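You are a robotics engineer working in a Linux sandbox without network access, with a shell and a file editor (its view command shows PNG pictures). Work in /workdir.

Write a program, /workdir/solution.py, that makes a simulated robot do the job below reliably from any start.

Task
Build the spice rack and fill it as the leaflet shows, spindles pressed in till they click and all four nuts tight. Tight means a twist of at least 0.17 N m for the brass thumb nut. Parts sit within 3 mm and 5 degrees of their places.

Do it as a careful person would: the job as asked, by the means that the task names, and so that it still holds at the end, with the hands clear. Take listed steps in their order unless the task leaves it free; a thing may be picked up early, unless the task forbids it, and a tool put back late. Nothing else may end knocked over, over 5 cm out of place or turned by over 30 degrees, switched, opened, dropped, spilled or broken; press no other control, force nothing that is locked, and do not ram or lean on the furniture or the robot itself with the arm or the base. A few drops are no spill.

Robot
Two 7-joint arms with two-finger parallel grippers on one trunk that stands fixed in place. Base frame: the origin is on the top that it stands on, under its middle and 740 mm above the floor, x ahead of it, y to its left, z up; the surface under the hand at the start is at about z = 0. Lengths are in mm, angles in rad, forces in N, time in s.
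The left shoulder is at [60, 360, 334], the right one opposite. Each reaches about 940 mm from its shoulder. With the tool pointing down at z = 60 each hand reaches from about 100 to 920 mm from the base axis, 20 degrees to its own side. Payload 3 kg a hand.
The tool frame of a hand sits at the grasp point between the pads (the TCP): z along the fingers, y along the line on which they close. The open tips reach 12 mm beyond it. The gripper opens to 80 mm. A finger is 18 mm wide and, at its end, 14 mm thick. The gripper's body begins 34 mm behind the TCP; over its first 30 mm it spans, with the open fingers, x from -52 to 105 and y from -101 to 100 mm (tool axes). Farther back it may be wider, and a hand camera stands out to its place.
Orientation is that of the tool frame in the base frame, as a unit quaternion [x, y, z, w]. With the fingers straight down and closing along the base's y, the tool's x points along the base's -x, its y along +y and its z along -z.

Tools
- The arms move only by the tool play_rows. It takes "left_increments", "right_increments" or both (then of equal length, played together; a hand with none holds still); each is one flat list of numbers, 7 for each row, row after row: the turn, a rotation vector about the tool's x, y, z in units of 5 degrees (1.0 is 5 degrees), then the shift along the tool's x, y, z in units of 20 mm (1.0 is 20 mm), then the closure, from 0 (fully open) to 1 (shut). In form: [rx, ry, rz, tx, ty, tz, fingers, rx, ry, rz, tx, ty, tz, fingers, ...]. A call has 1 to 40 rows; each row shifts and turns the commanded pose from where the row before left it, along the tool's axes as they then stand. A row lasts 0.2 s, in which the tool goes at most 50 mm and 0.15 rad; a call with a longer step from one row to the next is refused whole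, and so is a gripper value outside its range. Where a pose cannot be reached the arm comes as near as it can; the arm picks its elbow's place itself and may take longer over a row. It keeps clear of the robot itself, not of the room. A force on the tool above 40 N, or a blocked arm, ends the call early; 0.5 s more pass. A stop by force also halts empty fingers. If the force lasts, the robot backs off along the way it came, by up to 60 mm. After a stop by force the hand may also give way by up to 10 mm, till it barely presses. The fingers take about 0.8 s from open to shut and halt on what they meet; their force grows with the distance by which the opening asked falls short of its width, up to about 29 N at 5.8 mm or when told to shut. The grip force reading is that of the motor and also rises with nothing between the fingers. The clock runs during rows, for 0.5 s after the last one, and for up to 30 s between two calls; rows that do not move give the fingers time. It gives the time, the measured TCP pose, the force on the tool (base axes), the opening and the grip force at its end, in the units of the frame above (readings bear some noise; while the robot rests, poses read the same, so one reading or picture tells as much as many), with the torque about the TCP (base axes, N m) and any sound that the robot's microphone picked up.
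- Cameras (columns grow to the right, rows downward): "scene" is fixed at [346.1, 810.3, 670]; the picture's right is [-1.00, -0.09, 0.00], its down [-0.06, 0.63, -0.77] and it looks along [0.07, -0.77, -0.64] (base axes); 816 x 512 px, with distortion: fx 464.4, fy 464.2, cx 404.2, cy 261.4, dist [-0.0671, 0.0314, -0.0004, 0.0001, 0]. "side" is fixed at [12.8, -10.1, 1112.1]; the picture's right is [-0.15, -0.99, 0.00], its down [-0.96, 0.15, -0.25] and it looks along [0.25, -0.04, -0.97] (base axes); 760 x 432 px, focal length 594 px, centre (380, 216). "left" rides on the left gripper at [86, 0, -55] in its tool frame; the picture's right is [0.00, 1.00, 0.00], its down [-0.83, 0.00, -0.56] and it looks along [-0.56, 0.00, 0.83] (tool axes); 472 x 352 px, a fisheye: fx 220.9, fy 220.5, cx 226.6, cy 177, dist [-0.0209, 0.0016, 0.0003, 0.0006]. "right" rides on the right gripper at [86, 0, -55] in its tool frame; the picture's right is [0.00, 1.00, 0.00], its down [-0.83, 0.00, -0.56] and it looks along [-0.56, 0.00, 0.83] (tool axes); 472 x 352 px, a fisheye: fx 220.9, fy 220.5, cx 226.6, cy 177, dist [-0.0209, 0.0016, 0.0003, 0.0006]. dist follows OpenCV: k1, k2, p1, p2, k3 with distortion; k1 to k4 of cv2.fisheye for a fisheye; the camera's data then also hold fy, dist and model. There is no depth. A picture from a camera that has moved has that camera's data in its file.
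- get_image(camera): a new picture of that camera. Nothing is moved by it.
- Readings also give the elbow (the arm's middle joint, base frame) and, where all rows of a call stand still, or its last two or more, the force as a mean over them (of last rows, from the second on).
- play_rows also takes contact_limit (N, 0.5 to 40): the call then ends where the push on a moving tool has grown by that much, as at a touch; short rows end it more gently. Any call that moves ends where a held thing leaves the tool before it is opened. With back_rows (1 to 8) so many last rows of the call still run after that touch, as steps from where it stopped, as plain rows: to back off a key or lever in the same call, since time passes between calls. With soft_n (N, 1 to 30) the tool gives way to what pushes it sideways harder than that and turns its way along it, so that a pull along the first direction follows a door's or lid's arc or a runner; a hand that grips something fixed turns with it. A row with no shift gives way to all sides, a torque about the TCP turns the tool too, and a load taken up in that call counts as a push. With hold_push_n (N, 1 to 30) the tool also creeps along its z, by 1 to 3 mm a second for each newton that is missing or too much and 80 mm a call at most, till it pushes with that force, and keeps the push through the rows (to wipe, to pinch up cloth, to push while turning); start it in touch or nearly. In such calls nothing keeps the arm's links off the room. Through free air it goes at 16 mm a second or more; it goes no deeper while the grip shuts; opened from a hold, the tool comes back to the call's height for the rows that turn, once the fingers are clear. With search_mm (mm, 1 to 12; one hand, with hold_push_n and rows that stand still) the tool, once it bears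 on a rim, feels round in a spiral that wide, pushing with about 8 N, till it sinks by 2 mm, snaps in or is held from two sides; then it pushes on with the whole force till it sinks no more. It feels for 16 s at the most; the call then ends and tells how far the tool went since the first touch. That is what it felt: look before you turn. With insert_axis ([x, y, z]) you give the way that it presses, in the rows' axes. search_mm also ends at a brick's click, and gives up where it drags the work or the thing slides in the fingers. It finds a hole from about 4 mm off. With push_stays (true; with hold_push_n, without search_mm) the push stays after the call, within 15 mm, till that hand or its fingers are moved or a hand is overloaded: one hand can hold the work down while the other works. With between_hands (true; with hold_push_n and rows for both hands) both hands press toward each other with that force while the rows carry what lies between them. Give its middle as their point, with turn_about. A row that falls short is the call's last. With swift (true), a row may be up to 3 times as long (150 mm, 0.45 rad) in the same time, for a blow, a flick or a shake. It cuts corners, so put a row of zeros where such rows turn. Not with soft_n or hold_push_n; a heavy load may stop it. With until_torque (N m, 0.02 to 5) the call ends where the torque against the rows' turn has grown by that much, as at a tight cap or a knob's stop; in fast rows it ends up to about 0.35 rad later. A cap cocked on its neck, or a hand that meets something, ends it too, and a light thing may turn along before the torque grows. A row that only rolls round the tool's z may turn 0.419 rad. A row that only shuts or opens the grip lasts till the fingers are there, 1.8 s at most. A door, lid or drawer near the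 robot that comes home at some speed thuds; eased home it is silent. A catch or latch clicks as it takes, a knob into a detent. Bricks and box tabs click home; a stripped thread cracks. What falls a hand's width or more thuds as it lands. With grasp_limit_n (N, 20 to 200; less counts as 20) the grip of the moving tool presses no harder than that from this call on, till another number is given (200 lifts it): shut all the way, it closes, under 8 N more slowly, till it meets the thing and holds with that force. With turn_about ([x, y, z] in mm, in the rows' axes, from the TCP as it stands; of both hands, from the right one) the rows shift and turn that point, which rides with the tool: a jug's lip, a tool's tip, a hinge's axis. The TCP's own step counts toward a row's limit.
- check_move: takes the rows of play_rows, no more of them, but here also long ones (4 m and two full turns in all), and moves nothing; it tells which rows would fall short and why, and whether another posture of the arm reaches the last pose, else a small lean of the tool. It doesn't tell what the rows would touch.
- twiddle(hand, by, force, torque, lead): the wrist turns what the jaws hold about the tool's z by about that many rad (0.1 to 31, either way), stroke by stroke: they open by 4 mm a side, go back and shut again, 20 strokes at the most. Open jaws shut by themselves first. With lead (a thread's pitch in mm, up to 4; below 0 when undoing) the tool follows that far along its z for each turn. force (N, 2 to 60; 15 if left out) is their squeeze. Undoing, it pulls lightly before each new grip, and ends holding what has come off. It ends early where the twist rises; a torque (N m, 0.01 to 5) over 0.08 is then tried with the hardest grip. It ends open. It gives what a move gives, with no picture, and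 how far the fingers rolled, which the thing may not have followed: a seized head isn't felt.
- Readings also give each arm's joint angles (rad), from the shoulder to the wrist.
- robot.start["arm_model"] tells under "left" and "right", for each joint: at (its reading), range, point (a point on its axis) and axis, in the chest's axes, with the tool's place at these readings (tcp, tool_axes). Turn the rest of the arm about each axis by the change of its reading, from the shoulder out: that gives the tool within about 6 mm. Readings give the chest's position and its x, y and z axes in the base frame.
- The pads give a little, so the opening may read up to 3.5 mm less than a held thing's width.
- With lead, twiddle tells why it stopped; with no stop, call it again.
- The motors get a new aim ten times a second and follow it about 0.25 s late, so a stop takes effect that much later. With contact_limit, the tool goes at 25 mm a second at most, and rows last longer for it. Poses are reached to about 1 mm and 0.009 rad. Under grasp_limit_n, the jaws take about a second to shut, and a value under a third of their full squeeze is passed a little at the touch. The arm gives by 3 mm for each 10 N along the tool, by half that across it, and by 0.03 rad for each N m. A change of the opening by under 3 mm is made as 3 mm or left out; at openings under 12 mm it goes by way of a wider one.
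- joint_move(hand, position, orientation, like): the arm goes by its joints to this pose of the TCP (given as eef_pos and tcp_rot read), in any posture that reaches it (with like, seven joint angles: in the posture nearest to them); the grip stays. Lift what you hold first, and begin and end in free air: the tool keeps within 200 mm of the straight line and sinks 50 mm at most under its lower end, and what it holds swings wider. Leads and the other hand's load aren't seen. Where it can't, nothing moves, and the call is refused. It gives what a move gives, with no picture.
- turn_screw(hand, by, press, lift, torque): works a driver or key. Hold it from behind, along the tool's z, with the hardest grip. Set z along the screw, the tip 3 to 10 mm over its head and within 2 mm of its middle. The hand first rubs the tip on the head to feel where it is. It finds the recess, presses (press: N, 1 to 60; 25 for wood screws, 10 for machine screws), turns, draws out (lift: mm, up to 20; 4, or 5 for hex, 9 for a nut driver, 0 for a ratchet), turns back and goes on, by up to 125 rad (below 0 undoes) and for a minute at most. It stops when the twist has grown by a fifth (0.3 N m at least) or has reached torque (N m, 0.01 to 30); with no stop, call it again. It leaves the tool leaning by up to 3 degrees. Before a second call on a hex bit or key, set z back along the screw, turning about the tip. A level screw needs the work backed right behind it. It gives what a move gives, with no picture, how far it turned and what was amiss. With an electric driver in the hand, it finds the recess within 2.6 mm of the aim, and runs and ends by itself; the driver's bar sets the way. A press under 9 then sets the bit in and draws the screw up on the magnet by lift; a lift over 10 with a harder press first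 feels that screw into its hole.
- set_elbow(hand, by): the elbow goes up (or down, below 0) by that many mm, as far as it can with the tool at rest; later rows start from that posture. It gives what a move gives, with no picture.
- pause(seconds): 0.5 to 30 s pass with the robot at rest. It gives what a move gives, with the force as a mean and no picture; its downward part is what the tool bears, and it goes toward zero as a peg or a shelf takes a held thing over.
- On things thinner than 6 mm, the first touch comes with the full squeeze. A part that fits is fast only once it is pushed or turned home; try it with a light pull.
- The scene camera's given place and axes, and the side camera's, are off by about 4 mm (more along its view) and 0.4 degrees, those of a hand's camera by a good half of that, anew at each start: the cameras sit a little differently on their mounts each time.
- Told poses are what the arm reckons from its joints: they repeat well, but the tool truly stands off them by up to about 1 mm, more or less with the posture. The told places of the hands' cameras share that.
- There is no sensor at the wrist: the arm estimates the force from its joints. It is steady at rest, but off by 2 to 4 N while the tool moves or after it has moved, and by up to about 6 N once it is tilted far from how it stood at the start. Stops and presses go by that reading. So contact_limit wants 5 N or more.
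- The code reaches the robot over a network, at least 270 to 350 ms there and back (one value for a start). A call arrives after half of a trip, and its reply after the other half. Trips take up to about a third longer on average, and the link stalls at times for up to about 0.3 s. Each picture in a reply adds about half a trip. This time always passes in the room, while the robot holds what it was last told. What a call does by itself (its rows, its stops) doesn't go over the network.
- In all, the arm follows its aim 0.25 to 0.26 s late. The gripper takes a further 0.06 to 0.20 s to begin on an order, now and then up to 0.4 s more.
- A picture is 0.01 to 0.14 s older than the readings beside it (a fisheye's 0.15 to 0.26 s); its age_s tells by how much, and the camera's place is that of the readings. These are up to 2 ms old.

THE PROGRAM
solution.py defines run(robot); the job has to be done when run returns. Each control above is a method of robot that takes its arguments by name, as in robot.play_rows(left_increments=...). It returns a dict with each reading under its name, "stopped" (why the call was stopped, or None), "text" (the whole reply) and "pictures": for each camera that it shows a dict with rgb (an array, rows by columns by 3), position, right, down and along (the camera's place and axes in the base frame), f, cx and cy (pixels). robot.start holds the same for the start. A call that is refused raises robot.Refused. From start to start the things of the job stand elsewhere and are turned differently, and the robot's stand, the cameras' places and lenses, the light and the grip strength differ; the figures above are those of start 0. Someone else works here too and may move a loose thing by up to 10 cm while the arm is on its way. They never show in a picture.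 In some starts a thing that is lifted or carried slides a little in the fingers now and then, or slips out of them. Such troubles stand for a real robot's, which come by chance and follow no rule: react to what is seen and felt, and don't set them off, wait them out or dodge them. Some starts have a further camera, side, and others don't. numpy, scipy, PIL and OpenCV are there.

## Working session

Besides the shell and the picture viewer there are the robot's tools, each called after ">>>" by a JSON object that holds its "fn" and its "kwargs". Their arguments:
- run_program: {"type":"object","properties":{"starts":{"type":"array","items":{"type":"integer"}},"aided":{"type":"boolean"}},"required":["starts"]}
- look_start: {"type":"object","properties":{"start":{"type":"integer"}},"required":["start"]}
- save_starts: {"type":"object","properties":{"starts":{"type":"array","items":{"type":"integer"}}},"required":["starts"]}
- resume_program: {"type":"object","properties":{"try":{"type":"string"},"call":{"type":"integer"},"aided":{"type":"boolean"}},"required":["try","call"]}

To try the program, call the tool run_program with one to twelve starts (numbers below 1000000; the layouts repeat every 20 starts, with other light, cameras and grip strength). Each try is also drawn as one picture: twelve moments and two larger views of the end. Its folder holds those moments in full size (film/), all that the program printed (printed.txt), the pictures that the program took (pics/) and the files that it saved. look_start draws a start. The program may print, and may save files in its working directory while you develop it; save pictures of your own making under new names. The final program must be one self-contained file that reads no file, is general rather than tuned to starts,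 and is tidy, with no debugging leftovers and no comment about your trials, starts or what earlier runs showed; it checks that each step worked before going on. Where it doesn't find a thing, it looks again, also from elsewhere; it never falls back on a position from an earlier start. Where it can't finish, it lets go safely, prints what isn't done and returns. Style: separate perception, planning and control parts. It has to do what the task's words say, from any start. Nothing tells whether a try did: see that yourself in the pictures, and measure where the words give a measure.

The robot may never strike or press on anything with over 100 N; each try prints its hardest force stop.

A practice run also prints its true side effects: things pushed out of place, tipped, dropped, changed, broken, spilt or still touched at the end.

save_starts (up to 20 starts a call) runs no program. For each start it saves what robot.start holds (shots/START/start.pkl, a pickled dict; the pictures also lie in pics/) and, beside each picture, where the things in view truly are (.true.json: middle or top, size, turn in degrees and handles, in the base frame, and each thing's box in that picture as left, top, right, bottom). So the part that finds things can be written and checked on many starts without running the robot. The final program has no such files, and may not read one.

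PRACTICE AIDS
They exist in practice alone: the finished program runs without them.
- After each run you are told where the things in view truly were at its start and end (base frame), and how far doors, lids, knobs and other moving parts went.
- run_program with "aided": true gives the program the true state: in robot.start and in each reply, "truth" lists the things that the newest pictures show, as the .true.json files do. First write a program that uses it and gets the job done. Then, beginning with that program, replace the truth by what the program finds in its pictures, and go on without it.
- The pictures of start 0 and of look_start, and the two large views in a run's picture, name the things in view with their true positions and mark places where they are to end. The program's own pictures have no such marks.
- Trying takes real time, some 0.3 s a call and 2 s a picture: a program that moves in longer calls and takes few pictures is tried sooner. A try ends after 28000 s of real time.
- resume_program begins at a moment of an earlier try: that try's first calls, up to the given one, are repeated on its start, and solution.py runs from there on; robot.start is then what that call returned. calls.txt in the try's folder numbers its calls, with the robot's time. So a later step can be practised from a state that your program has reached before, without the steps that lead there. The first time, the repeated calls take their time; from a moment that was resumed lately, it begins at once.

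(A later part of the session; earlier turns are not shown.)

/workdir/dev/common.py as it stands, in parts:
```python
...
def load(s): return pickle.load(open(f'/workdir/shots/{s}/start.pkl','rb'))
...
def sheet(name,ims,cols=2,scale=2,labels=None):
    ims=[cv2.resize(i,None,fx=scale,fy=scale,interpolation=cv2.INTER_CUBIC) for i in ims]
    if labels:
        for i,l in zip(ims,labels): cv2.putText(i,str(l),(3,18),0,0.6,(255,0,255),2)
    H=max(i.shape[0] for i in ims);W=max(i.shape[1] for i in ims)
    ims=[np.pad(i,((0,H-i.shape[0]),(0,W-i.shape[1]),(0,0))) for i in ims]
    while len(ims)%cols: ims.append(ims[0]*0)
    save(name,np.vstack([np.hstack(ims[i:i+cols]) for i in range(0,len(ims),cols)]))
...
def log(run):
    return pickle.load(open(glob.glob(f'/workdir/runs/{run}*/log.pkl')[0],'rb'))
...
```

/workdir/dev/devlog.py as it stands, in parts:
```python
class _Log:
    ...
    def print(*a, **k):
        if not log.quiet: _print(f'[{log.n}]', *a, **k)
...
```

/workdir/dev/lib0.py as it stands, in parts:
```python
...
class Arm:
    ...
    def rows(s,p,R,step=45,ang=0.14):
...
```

>>> {"fn": "resume_program", "kwargs": {"try": "016_start5", "call": 356, "aided": true}}

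```text
start 5: the program ran to its end; ended at 797 s after 21 calls; force stops 0; side effects: none; picture: runs/018_start5/film.png
truly, at the start (base frame, mm): rack shelf board middle [304.0, -175.0, 45.0], turned 91.0 degrees; end board middle [219.0, 65.0, 25.0], turned -4.0 degrees; end board middle [211.0, -658.0, 25.0], turned 65.0 degrees; bored rail middle [169.0, 200.0, 5.0], turned 2.0 degrees; grooved rail middle [463.0, 222.0, 5.0], turned -10.0 degrees; back board middle [365.0, -500.0, 46.0], turned 16.0 degrees; paprika jar middle [435.0, -293.0, 46.0], turned 48.0 degrees; turmeric jar middle [454.0, 82.0, 46.0], turned -27.0 degrees; oregano jar middle [196.0, -395.0, 46.0], turned -108.0 degrees; pepper jar middle [483.0, -92.0, 46.0], turned 116.0 degrees; gallery spindle middle [304.0, -467.0, 40.0], turned -74.0 degrees; gallery spindle middle [352.0, -454.0, 40.0], turned -74.0 degrees; gallery spindle middle [400.0, -440.0, 40.0], turned -74.0 degrees; brass thumb nut middle [326.0, 96.0, 9.0], turned 74.0 degrees; brass thumb nut middle [368.0, 42.0, 9.0], turned 121.0 degrees; brass thumb nut middle [64.0, 112.0, 9.0], turned 78.0 degrees
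truly, at the end (base frame, mm): rack shelf board middle [284.0, -170.0, 45.0], turned 83.0 degrees; end board middle [300.0, -44.0, 43.0], turned 83.0 degrees; end board middle [269.0, -296.0, 43.0], turned 83.0 degrees; bored rail middle [169.0, 200.0, 5.0], turned 2.0 degrees; grooved rail middle [247.0, -166.0, 73.0], turned -97.0 degrees; back board middle [246.0, -166.0, 42.0], turned 83.0 degrees; paprika jar middle [435.0, -293.0, 46.0], turned 48.0 degrees; turmeric jar middle [486.0, 37.0, 22.0], turned 36.0 degrees; oregano jar middle [196.0, -395.0, 46.0], turned -108.0 degrees; pepper jar middle [483.0, -92.0, 46.0], turned 116.0 degrees; gallery spindle middle [329.0, -120.0, 42.0], turned -97.0 degrees; gallery spindle middle [322.0, -175.0, 42.0], turned -7.0 degrees; gallery spindle middle [315.0, -231.0, 42.0], turned -98.0 degrees; brass thumb nut middle [262.0, -40.0, 86.0], turned 20.0 degrees; brass thumb nut middle [368.0, 42.0, 9.0], turned 121.0 degrees; brass thumb nut middle [64.0, 112.0, 9.0], turned 78.0 degrees
[1]  twiddle: fingers rolled: 19.373 | strokes: 7
[3] 0.12 [130.7  37.2  95.3] t 631.9 (([302.0, -172.0], 92.0), (89.0, 19.0))
[4]  twiddle: fingers rolled: 18.221 | strokes: 8 | stopped: torque
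[6] 0.12 [134.7  36.   94. ] t 711.1 (([300.0, -170.0], 90.0), (86.0, 43.0))
[7]  twiddle: fingers rolled: 0.035 | strokes: 2 | stopped: torque
[9] 0.17 [134.7  36.7  94. ] t 724.6 (([300.0, -169.0], 90.0), (86.0, 37.0))
[10]  twiddle: fingers rolled: 0.017 | strokes: 2 | stopped: torque
[12] 0.22 [134.8  36.7  93.8] t 737.7 (([298.0, -169.0], 89.0), (86.0, 30.0))
[13]  twiddle: fingers rolled: 0.035 | strokes: 2 | stopped: torque
[15] 0.28 [134.6  36.9  93.5] t 756.6 (([294.0, -170.0], 88.0), (86.0, 27.0))
[16]  twiddle: fingers rolled: 1.501 | strokes: 2
[18] 0.35 [134.6  36.2  93.5] t 774.0 (([289.0, -171.0], 85.0), (86.0, 23.0))
[19]  twiddle: fingers rolled: 1.501 | strokes: 2
[21] 0.5 [134.8  35.1  93.5] t 795.4 (([284.0, -170.0], 83.0), (86.0, 20.0))
[21] calls 21 real time 235, cpu 2
```

```bash
cd /workdir
cd dev; python3 - <<'EOF'
from common import *
sheet('o.png',[load(s)['pictures']['scene']['rgb'] for s in range(20)],5,0.4,list(range(20)))
print([k for k in log('014')[1][84][2] if not k.startswith(('left','right'))], log('014')[1][84][2]['heard'])
EOF
```

```text
['stopped', 'text', 'time', 'chest position', 'chest axes', 'heard'] snap
```

View /workdir/dev/o.png

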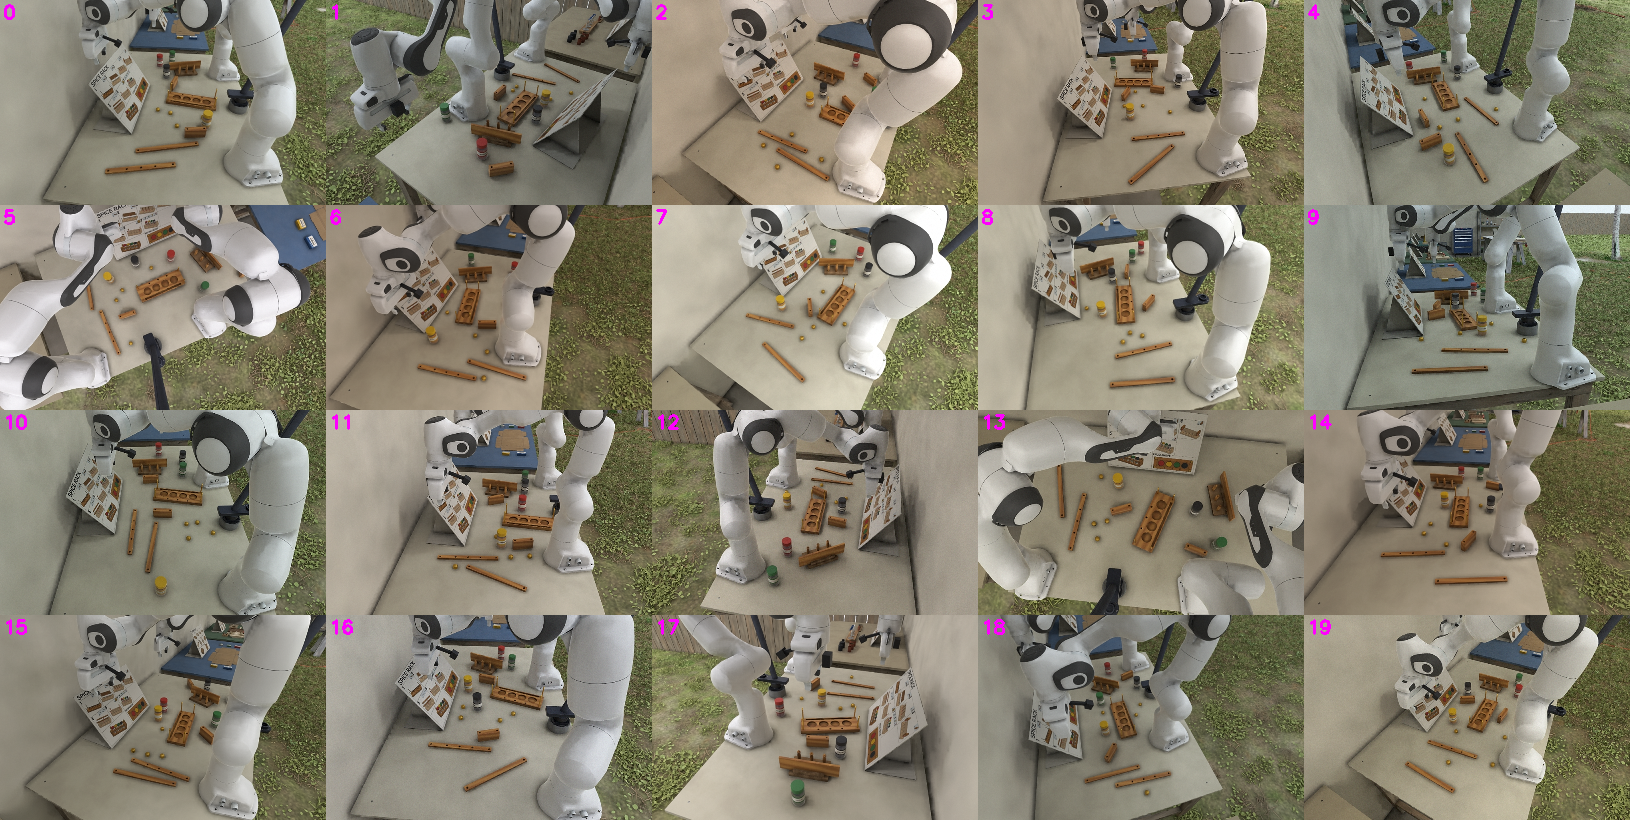

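```bash
cd /workdir; ls src dev; wc -l src/* dev/*.py
```

```text
dev:
__pycache__
a.png
a1.py
a2.py
b.png
build.sh
c.png
cal.py
cal2.py
cal3.py
cal4.py
cfg.py
common.py
dbg.py
devlog.py
lay.py
lib0.py
m0.png
m1.png
mock.py
o.png
rm.py
show.py
sol.py
t_guard.py
t_mech.py
t_nut.py
t_survey.py

src:
a_geometry.py
b_parts.py
c0_cameras.py
c1_fit.py
d_kinematics.py
e_planning.py
g_control.py
   120 src/a_geometry.py
    56 src/b_parts.py
   146 src/c0_cameras.py
   147 src/c1_fit.py
   156 src/d_kinematics.py
   170 src/e_planning.py
    99 src/g_control.py
    10 dev/a1.py
    17 dev/a2.py
    14 dev/cal.py
    23 dev/cal2.py
    19 dev/cal3.py
    34 dev/cal4.py
     1 dev/cfg.py
   121 dev/common.py
    14 dev/dbg.py
    46 dev/devlog.py
    13 dev/lay.py
    48 dev/lib0.py
    36 dev/mock.py
    20 dev/rm.py
     6 dev/show.py
   894 dev/sol.py
    21 dev/t_guard.py
   156 dev/t_mech.py
    14 dev/t_nut.py
    29 dev/t_survey.py
  2430 total
```

```bash
cd /workdir; cat src/a_geometry.py src/b_parts.py
```

```text
"""Builds the spice rack of the leaflet and fills it.

The file has five parts: geometry and the shapes of the parts, perception, planning, control, and the
job itself. Lengths are in mm, angles in rad, poses are 4 x 4 matrices in the robot's base frame.
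"""
import cv2
import numpy as np
from scipy.sparse.csgraph import dijkstra
from scipy.spatial.transform import Rotation


# ======================================================================================================
# Geometry
# ======================================================================================================

def pose(position=(0, 0, 0), rotation=None):
    result = np.eye(4)
    result[:3, 3] = position
    if rotation is not None:
        result[:3, :3] = rotation
    return result


def shift(x=0.0, y=0.0, z=0.0):
    return pose((x, y, z))


def turn(x=0.0, y=0.0, z=0.0):
    return pose(rotation=Rotation.from_rotvec((x, y, z)).as_matrix())


def on_table(x, y, yaw=0.0, z=0.0):
    return shift(x, y, z) @ turn(z=yaw)


def inverse(frame):
    return pose(-frame[:3, :3].T @ frame[:3, 3], frame[:3, :3].T)


def carry(frame, points):
    """Points of a frame, given in its parent frame."""
    return np.asarray(points, float) @ frame[:3, :3].T + frame[:3, 3]


def yaw_of(frame):
    return np.arctan2(frame[1, 0], frame[0, 0])


def tilt_of(frame):
    return np.arccos(np.clip(frame[2, 2], -1, 1))


def rotation_vector(matrix):
    return Rotation.from_matrix(matrix).as_rotvec()


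def apart(first, second):
    """Distance and angle between two poses."""
    step = inverse(first) @ second
    return np.linalg.norm(step[:3, 3]), np.linalg.norm(rotation_vector(step[:3, :3]))


def unit(vectors):
    return vectors / (np.linalg.norm(vectors, axis=-1, keepdims=True) + 1e-12)


class Solid:
    """A box, or a cylinder about its z, with the pose of its middle and its half sizes."""

    def __init__(self, frame, half, is_round=False, colour=None):
        self.frame, self.half, self.is_round, self.colour = frame, np.asarray(half, float), is_round, colour

    def moved(self, frame):
        return Solid(frame @ self.frame, self.half, self.is_round, self.colour)

    def local(self, points):
        return (points - self.frame[:3, 3]) @ self.frame[:3, :3]

    def distance(self, points):
        """Signed distance of points from the surface."""
        p = np.abs(self.local(points))
        if self.is_round:
            a, b = np.hypot(p[..., 0], p[..., 1]) - self.half[0], p[..., 2] - self.half[2]
            return np.hypot(np.maximum(a, 0), np.maximum(b, 0)) + np.minimum(np.maximum(a, b), 0)
        p -= self.half
        deepest = np.maximum(np.maximum(p[..., 0], p[..., 1]), p[..., 2])
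        np.maximum(p, 0, out=p)
        return np.sqrt(np.einsum('...i,...i', p, p)) + np.minimum(deepest, 0)

    def hit(self, eye, rays):
        """How far each ray from the eye goes till it meets the solid; infinite if it misses."""
        o, d = self.local(eye), rays @ self.frame[:3, :3]
        d = np.where(np.abs(d) < 1e-9, 1e-9, d)
        low, high = (-self.half - o) / d, (self.half - o) / d
        enter, leave = np.minimum(low, high).max(-1), np.maximum(low, high).min(-1)
        if self.is_round:
            a, b = (d[..., :2] ** 2).sum(-1), d[..., :2] @ o[:2]
            square = b * b - a * (o[:2] @ o[:2] - self.half[0] ** 2)
            root = np.sqrt(np.maximum(square, 0))
            enter = np.where(square > 0, np.maximum(enter, (-b - root) / a), np.inf)
            leave = np.minimum(leave, (-b + root) / a)
        return np.where((enter < leave) & (enter > 0), enter, np.inf)

    def spheres(self, largest=12.0):
        """Spheres (x, y, z, radius) that fill the solid."""
        radius = self.half[0] if self.is_round else min(self.half.min(), largest)
        reach = np.maximum(self.half - radius, 0)
        grid = [np.linspace(-r, r, int(np.ceil(r / max(radius, 7.0) * 1.2)) + 1) for r in reach]
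        centres = carry(self.frame, np.stack(np.meshgrid(*grid), -1).reshape(-1, 3))
        return np.column_stack([centres, np.full(len(centres), radius + 1.5)])


def box(x, y, z, colour=None):
    """A box from three ranges; a single number stands for a size about zero."""
    spans = np.array([(-s / 2, s / 2) if np.isscalar(s) else s for s in (x, y, z)], float)
    return Solid(pose(spans.mean(1)), (spans[:, 1] - spans[:, 0]) / 2, False, colour)


def cylinder(radius, z, colour=None, x=0.0, y=0.0):
    return Solid(shift(x, y, (z[0] + z[1]) / 2), (radius, radius, (z[1] - z[0]) / 2), True, colour)


# ======================================================================================================
# The parts: each frame has its origin under the part's middle, x along the part and z up
# ======================================================================================================

COLOURS = ('red', 'yellow', 'green', 'black')
SHELF_TOP = 18.0
STUD_X, STUD_Y, STUD_TOP = 127.0, 38.0, 89.0
SPINDLE_X = (-56.0, 0.0, 56.0)
POCKET_X = (-84.0, -28.0, 28.0, 84.0)
SHEET = shift(z=6) @ turn(x=np.radians(60))
DIAGRAM_DISCS = carry(SHEET, [(u, 44, 0) for u in (44.6, 81.8, 119.0, 156.2)])


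def jar_shape(colour):
    return [cylinder(22, (76, 92), colour), cylinder(22, (0, 76))]


SHAPES = {
    'shelf': [box(276, 96, (0, SHELF_TOP), 'warm')]
    + [cylinder(2.6, (SHELF_TOP, STUD_TOP), None, x, y) for x in (-STUD_X, STUD_X) for y in (-STUD_Y, STUD_Y)],
    'holder': [box(150, (-21, 69), (0, 16), 'warm'), box(120, 27, (16, 38))],
    'leaflet': [box((9, 193), (12, 77), (0, 0.2), 'warm').moved(SHEET)],
    'back board': [box(226, 9, (0, 60), 'warm')],
    'spindle': [cylinder(7, (10, 61), 'warm'), cylinder(3.5, (0, 10), 'warm'), cylinder(2.5, (61, 67), 'warm')],
    'end board': [box(96, 22, (0, 50), 'warm')],
    'grooved rail': [box(276, 20, (0, 10), 'warm')],
    'bored rail': [box(276, 20, (0, 10), 'warm')],
    'nut': [cylinder(10, (0, 14), 'warm'), cylinder(7, (14, 17), 'warm')],
    **{f'{colour} jar': jar_shape(colour) for colour in COLOURS},
}
EASEL = [box(424, (-3, 299), (-30, 1)).moved(SHEET), box(424, (60, 215), (0, 100))]


class Thing:
    """A part, the holder or the leaflet, and where it is believed to be."""

    def __init__(self, kind, frame):
        self.kind, self.frame = kind, frame

    @property
    def shape(self):
        return SHAPES[self.kind]

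    def solids(self):
        return [solid.moved(self.frame) for solid in (EASEL if self.kind == 'leaflet' else self.shape)]


def hand_solids(opening, margin=0.0):
    """The parts of the hand that its own camera sees, in the tool frame."""
    solids = [box(40, 202, (-70, -34))]
    for side in (-1, 1):
        for inner, outer, z, width in ((-1.5, 14, (-14, 12), 19), (6, 21, (-26, -12), 21), (3, 27, (-36, -22), 22)):
            solids.append(box(width, sorted((side * (opening / 2 + inner), side * (opening / 2 + outer))), z))
    return [Solid(s.frame, s.half + margin) for s in solids]
```

```bash
cd /workdir; cat src/c0_cameras.py src/c1_fit.py
```

```text
# ======================================================================================================
# Perception: cameras
# ======================================================================================================

def camera_pose(picture):
    axes = np.column_stack([picture['right'], picture['down'], picture['along']])
    return pose(picture['position'], Rotation.from_matrix(axes).as_matrix())


class Lens:
    """A hand camera: its optics, its told seat on the tool, and the error found in that seat."""

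    def __init__(self, picture, tool):
        self.focal = np.array([picture['f'], picture.get('fy', picture['f'])], float)
        self.centre = np.array([picture['cx'], picture['cy']], float)
        self.bend = np.array(picture.get('dist', np.zeros(4)), float)[:4]
        self.seats = [inverse(tool) @ camera_pose(picture)]
        self.error = np.eye(4)
        height, width = picture['rgb'].shape[:2]
        self.size = np.array([width, height])
        grid = np.stack(np.meshgrid(np.arange(0, width, 2), np.arange(0, height, 2)), -1) + 0.5
        self.grid_rays = self.rays(grid)
        self.lit = self.grid_rays[..., 2] > np.cos(1.03)

    @property
    def seat(self):
        mean = np.mean(self.seats, 0)
        return pose(mean[:3, 3], Rotation.from_matrix(mean[:3, :3]).as_matrix())

    def spread(self, angle):
        square = angle * angle
        k = self.bend
        return 1 + square * (k[0] + square * (k[1] + square * (k[2] + square * k[3])))

    def pixels(self, points):
        radius = np.hypot(points[..., 0], points[..., 1]) + 1e-9
        angle = np.minimum(np.arctan2(radius, points[..., 2]), 1.6)
        return self.centre + self.focal * points[..., :2] * (angle * self.spread(angle) / radius)[..., None]

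    def rays(self, pixels):
        flat = (pixels - self.centre) / self.focal
        angle = radius = np.linalg.norm(flat, axis=-1, keepdims=True)
        for _ in range(4):
            angle = radius / self.spread(angle)
        return np.concatenate([unit(flat) * np.sin(angle), np.cos(angle)], -1)


def ramp(values, low, high):
    return np.clip((values - low) / (high - low), 0, 1)


def sample(image, pixels):
    flat = pixels.reshape(-1, pixels.shape[-2], 2).astype(np.float32)
    return cv2.remap(image, flat[..., 0], flat[..., 1], cv2.INTER_LINEAR).reshape(pixels.shape[:-1])


def nearest_hit(eye, rays, solids):
    """How far each ray goes till it meets one of the solids."""
    depth = np.full(rays.shape[:-1], np.inf)
    for solid in solids:
        towards = solid.frame[:3, 3] - eye
        distance, radius = np.linalg.norm(towards), np.linalg.norm(solid.half)
        near = rays @ towards > (np.sqrt(distance ** 2 - radius ** 2) if distance > radius else -np.inf)
        if near.any():
            depth[near] = np.minimum(depth[near], solid.hit(eye, rays[near]))
    return depth


class View:
    """One picture of a hand camera, with colours taken relative to the table's."""

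    def __init__(self, picture, lens, tool, opening):
        self.lens, self.opening = lens, opening
        self.told = camera_pose(picture)
        lens.seats.append(inverse(tool) @ self.told)
        self.tool = self.told @ inverse(lens.seat)
        self.rgb = picture['rgb']
        self.table_colour = self._table_colour()

    @property
    def frame(self):
        return self.told @ self.lens.error

    @property
    def eye(self):
        return self.frame[:3, 3]

    def hand(self, margin=2.0):
        return [solid.moved(self.tool) for solid in hand_solids(self.opening, margin)]

    def pixels(self, points, frame=None):
        frame = self.frame if frame is None else frame
        return self.lens.pixels((points - frame[:3, 3]) @ frame[:3, :3])

    def shows(self, points, border=3):
        pixels = self.pixels(points)
        within = ((pixels > border) & (pixels < self.lens.size - 1 - border)).all(-1)
        return within & (unit(points - self.eye) @ self.frame[:3, 2] > np.cos(1.04 - border / self.lens.focal[0]))

    def depth(self, solids):
        """Distance to the solids for every second pixel."""
        return nearest_hit(self.eye, self.lens.grid_rays @ self.frame[:3, :3].T, solids)

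    def open_pixels(self, solids):
        """1 where neither the hand nor the solids are in the way."""
        free = (np.isinf(self.depth(self.hand(4.0) + solids)) & self.lens.lit).astype(np.float32)
        free = cv2.erode(free, np.ones((3, 3), np.uint8), borderValue=0)
        return cv2.resize(free, tuple(self.lens.size.tolist()), interpolation=cv2.INTER_NEAREST)

    def _table_colour(self):
        rays = self.lens.grid_rays @ self.frame[:3, :3].T
        ground = self.eye + rays * (self.eye[2] / np.maximum(-rays[..., 2:], 0.05))
        colours = cv2.resize(self.rgb, rays.shape[1::-1], interpolation=cv2.INTER_AREA).astype(float) + 1
        plain = (self.lens.lit & np.isinf(self.depth(self.hand(4.0))) & (colours.min(-1) > 45)
                 & (colours.max(-1) < 1.7 * colours.min(-1)))
        on_top = plain & (ground[..., 0] > -50) & (ground[..., 0] < 650) & (np.abs(ground[..., 1]) < 520)
        chosen = colours[on_top if on_top.sum() > 1500 else plain if plain.any() else self.lens.lit]
        return np.median(chosen / chosen[:, 1:2], 0) * np.percentile(chosen[:, 1], 60)

    def relative(self, blur=0.6):
        return cv2.GaussianBlur((self.rgb / self.table_colour).astype(np.float32), (0, 0), blur) + 0.03

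    def contrast(self, colour):
        """A picture that is about 0 on the table and about 1 on things of the colour."""
        red, green, blue = cv2.split(self.relative())
        if colour == 'green':
            return (green - red) / (green + red) / 0.38
        if colour == 'black':
            return (0.95 - np.maximum(red, green)) / 0.62
        return (red - blue) / (0.45 if colour == 'warm' else 0.7)

    def likeness(self, colour):
        """How surely each pixel is of the colour, from 0 to 1; 'warm' is wood, brass, red or yellow."""
        red, green, blue = cv2.split(self.relative())
        warmth, redness = np.log(red / blue), np.log(red / green)
        if colour == 'warm':
            return ramp(warmth, 0.25, 0.55) * ramp(redness, 0.0, 0.08)
        if colour == 'red':
            return ramp(redness, 0.6, 0.9) * ramp(redness - 0.6 * warmth, 0, 0.15)
        if colour == 'yellow':
            return ramp(warmth, 0.7, 1.1) * ramp(0.3 * warmth - redness, 0, 0.1) * ramp(redness, -0.1, 0)
        if colour == 'green':
            return ramp(-redness, 0.3, 0.55)
        return ramp(0.56 - np.maximum(red, green), 0, 0.14) * ramp(0.25 - warmth, 0, 0.2) * ramp(redness, -0.4, -0.25)


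# ======================================================================================================
# Perception: fitting the parts' outlines to pictures
# ======================================================================================================

def rim_of(solid, eye, spacing):
    """Points on the outline of a solid as seen from the eye, and the outline's direction at each."""
    o, half = solid.local(eye), solid.half
    points, tangents = [np.zeros((0, 3))], [np.zeros((0, 3))]

    def add_line(middle, axis, reach):
        count = int(np.clip(2 * reach / spacing, 1, 60))
        along = np.eye(3)[axis]
        points.append(middle + ((np.arange(count) + 0.5) / count * 2 - 1)[:, None] * reach * 0.97 * along)
        tangents.append(np.tile(along, (count, 1)))

    if solid.is_round:
        angles = np.linspace(0, 2 * np.pi, int(np.clip(2 * np.pi * half[0] / spacing, 10, 60)), endpoint=False)
        out = np.column_stack([np.cos(angles), np.sin(angles), 0 * angles])
        for side in (-1, 1):
            edge = (out @ o > half[0]) != (side * o[2] > half[2])
            points.append(out[edge] * half[0] + (0, 0, side * half[2]))
            tangents.append(np.cross((0, 0, 1), out[edge]))
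            if np.hypot(o[0], o[1]) > half[0]:
                angle = np.arctan2(o[1], o[0]) + side * np.arccos(half[0] / np.hypot(o[0], o[1]))
                add_line(half[0] * np.array([np.cos(angle), np.sin(angle), 0]), 2, half[2])
    else:
        for axis, first, second in ((0, 1, 2), (1, 2, 0), (2, 0, 1)):
            for a, b in ((1, 1), (1, -1), (-1, 1), (-1, -1)):
                if (a * o[first] > half[first]) != (b * o[second] > half[second]) and half[axis] > 1:
                    add_line(a * half[first] * np.eye(3)[first] + b * half[second] * np.eye(3)[second], axis, half[axis])
    return carry(solid.frame, np.concatenate(points)), np.concatenate(tangents) @ solid.frame[:3, :3].T


class Edges:
    """Where a picture shows a thing's outline against the table, next to where the model has it."""

    def __init__(self, view, solids, others, reach, images):
        self.view = view
        eye, focal = view.eye, view.lens.focal[0]
        rows = [np.zeros((0, 7))]
        for solid in solids:
            if solid.colour is None:
                continue
            spacing = 2.5 * max(solid.distance(eye[None])[0], 60) / focal
            points, tangents = rim_of(solid, eye, spacing)
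            outward = unit(np.cross(tangents, points - eye))
            outward *= np.sign(((points - solid.frame[:3, 3]) * outward).sum(1))[:, None]
            ranges = np.linalg.norm(points - eye, axis=1)
            rays = unit(unit(points - eye) + np.array([-2.5, 0.7, 2, 4])[:, None, None] / focal * outward)
            foreign = nearest_hit(eye, rays, others)
            clear = (view.shows(points, 4) & (foreign[0] > ranges) & np.isinf(foreign[1:]).all(0)
                     & np.isinf(nearest_hit(eye, rays[1:], solids)).all(0))
            if not clear.any():
                continue
            points, tangents, outward = points[clear], tangents[clear], outward[clear]
            pixels = view.pixels(points)
            along = unit(view.pixels(points + 0.1 * tangents) - pixels)
            normals = view.pixels(points + 0.1 * outward) - pixels
            normals = unit(normals - (normals * along).sum(1, keepdims=True) * along)
            if (view, solid.colour) not in images:
                images[view, solid.colour] = view.contrast(solid.colour)
            offsets, found = self._search(images[view, solid.colour], pixels, normals, reach)
            rows.append(np.column_stack([points, normals, (normals * pixels).sum(1) + offsets, found]))
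        rows = np.concatenate(rows)
        self.points, self.normals, self.places, self.found = rows[:, :3], rows[:, 3:5], rows[:, 5], rows[:, 6] > 0

    @staticmethod
    def _search(image, pixels, normals, reach):
        steps = np.arange(-reach - 3, reach + 3.1, 0.5)
        profiles = sample(image, pixels[:, None] + steps[:, None] * normals[:, None])
        inside, outside = (profiles[:, 1:-11] + profiles[:, 3:-9]) / 2, (profiles[:, 9:-3] + profiles[:, 11:-1]) / 2
        fall = profiles[:, 5:-7] - profiles[:, 7:-5]
        merit = np.minimum(inside, 0.9) - 1.5 * np.abs(outside) + fall - 0.25 * np.abs(steps[6:-6]) / reach
        best, rows = merit.argmax(1), np.arange(len(pixels))
        window = best[:, None] + np.arange(2, 11)
        drops = np.maximum(profiles[rows[:, None], window - 1] - profiles[rows[:, None], window + 1], 0) ** 2
        offsets = (drops * steps[window]).sum(1) / (drops.sum(1) + 1e-9)
        return offsets, (inside - outside)[rows, best] > np.maximum(0.25, np.abs(outside[rows, best]) * 0.8)

    def misses(self, motion, camera):
        pixels = self.view.pixels(carry(motion, self.points), camera)
        return self.places - (self.normals * pixels).sum(1)


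def small_motion(values):
    """A pose from three shifts and three turns, the turns in mm at a lever of 100 mm."""
    return pose(values[:3], Rotation.from_rotvec(np.asarray(values[3:]) / 100).as_matrix())


STANDING = (15, 15, 0, 0, 0, 15)
STANDING_ROUND = (15, 15, 0, 0, 0, 0)


class Fit:
    """The pose at which a shape's outline best matches the views.

    `freedom` tells how far each of the six ways of moving (about `pivot`) may be off. With `in_hand` the
    pose is relative to the tool. With `calibrate` the seat of the views' camera is corrected as well.
    """

    def __init__(self, shape, frame, views, others, freedom, reaches=(8, 4, 2, 2), pivot=None, in_hand=False,
                 calibrate=False):
        self.frame, self.share, self.count = frame, 0.0, 0
        pivot = pose(frame[:3, 3]) if pivot is None else pivot
        limits = np.array([*freedom, *(np.array([3, 3, 3, 0.6, 0.6, 0.6]) * calibrate), 0.4], float)
        free = np.flatnonzero(limits)
        values, images = np.zeros(13), {}
        self.doubt = limits[:6].copy()
        lens, seat = views[0].lens, views[0].lens.error
        bases = [view.tool if in_hand else np.eye(4) for view in views]

        def motion(v):
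            return pivot @ small_motion(v[:6]) @ inverse(pivot)

        for reach in reaches:
            undo = inverse(motion(values))
            edges = [Edges(view, [s.moved(base @ self.frame) for s in shape], others + view.hand(), reach, images)
                     for view, base in zip(views, bases)]
            found = np.concatenate([e.found for e in edges])
            self.count = len(found)
            if found.sum() < 6:
                self.share = 0.0
                break

            def misses(v):
                step, error = motion(v) @ undo, seat @ small_motion(v[6:12])
                return np.concatenate([e.misses(base @ step @ inverse(base), e.view.told @ error if calibrate else None)
                                       for e, base in zip(edges, bases)]) - v[12]

            now = misses(values)
            slopes = np.column_stack([(now - misses(values + 0.1 * np.eye(13)[i])) / 0.1 for i in free])
            change = np.zeros(len(free))
            for scale in (reach / 2, reach / 3, reach / 4, reach / 4):
                weights = found / (1 + ((now - slopes @ change) / scale) ** 2) ** 2
                normal = (slopes.T * weights) @ slopes + np.diag(limits[free] ** -2.0)
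                change = np.linalg.solve(normal, (slopes.T * weights) @ now - values[free] / limits[free] ** 2)
            values[free] += change
            self.frame = motion(values) @ frame
            if calibrate:
                lens.error = seat @ small_motion(values[6:12])
            self.share = float(np.mean(found & (np.abs(now - slopes @ change) < 1.2)))
            spread = np.zeros(13)
            spread[free] = np.sqrt(np.diag(np.linalg.inv(normal)))
            self.doubt = spread[:6]
        self.values = values
```

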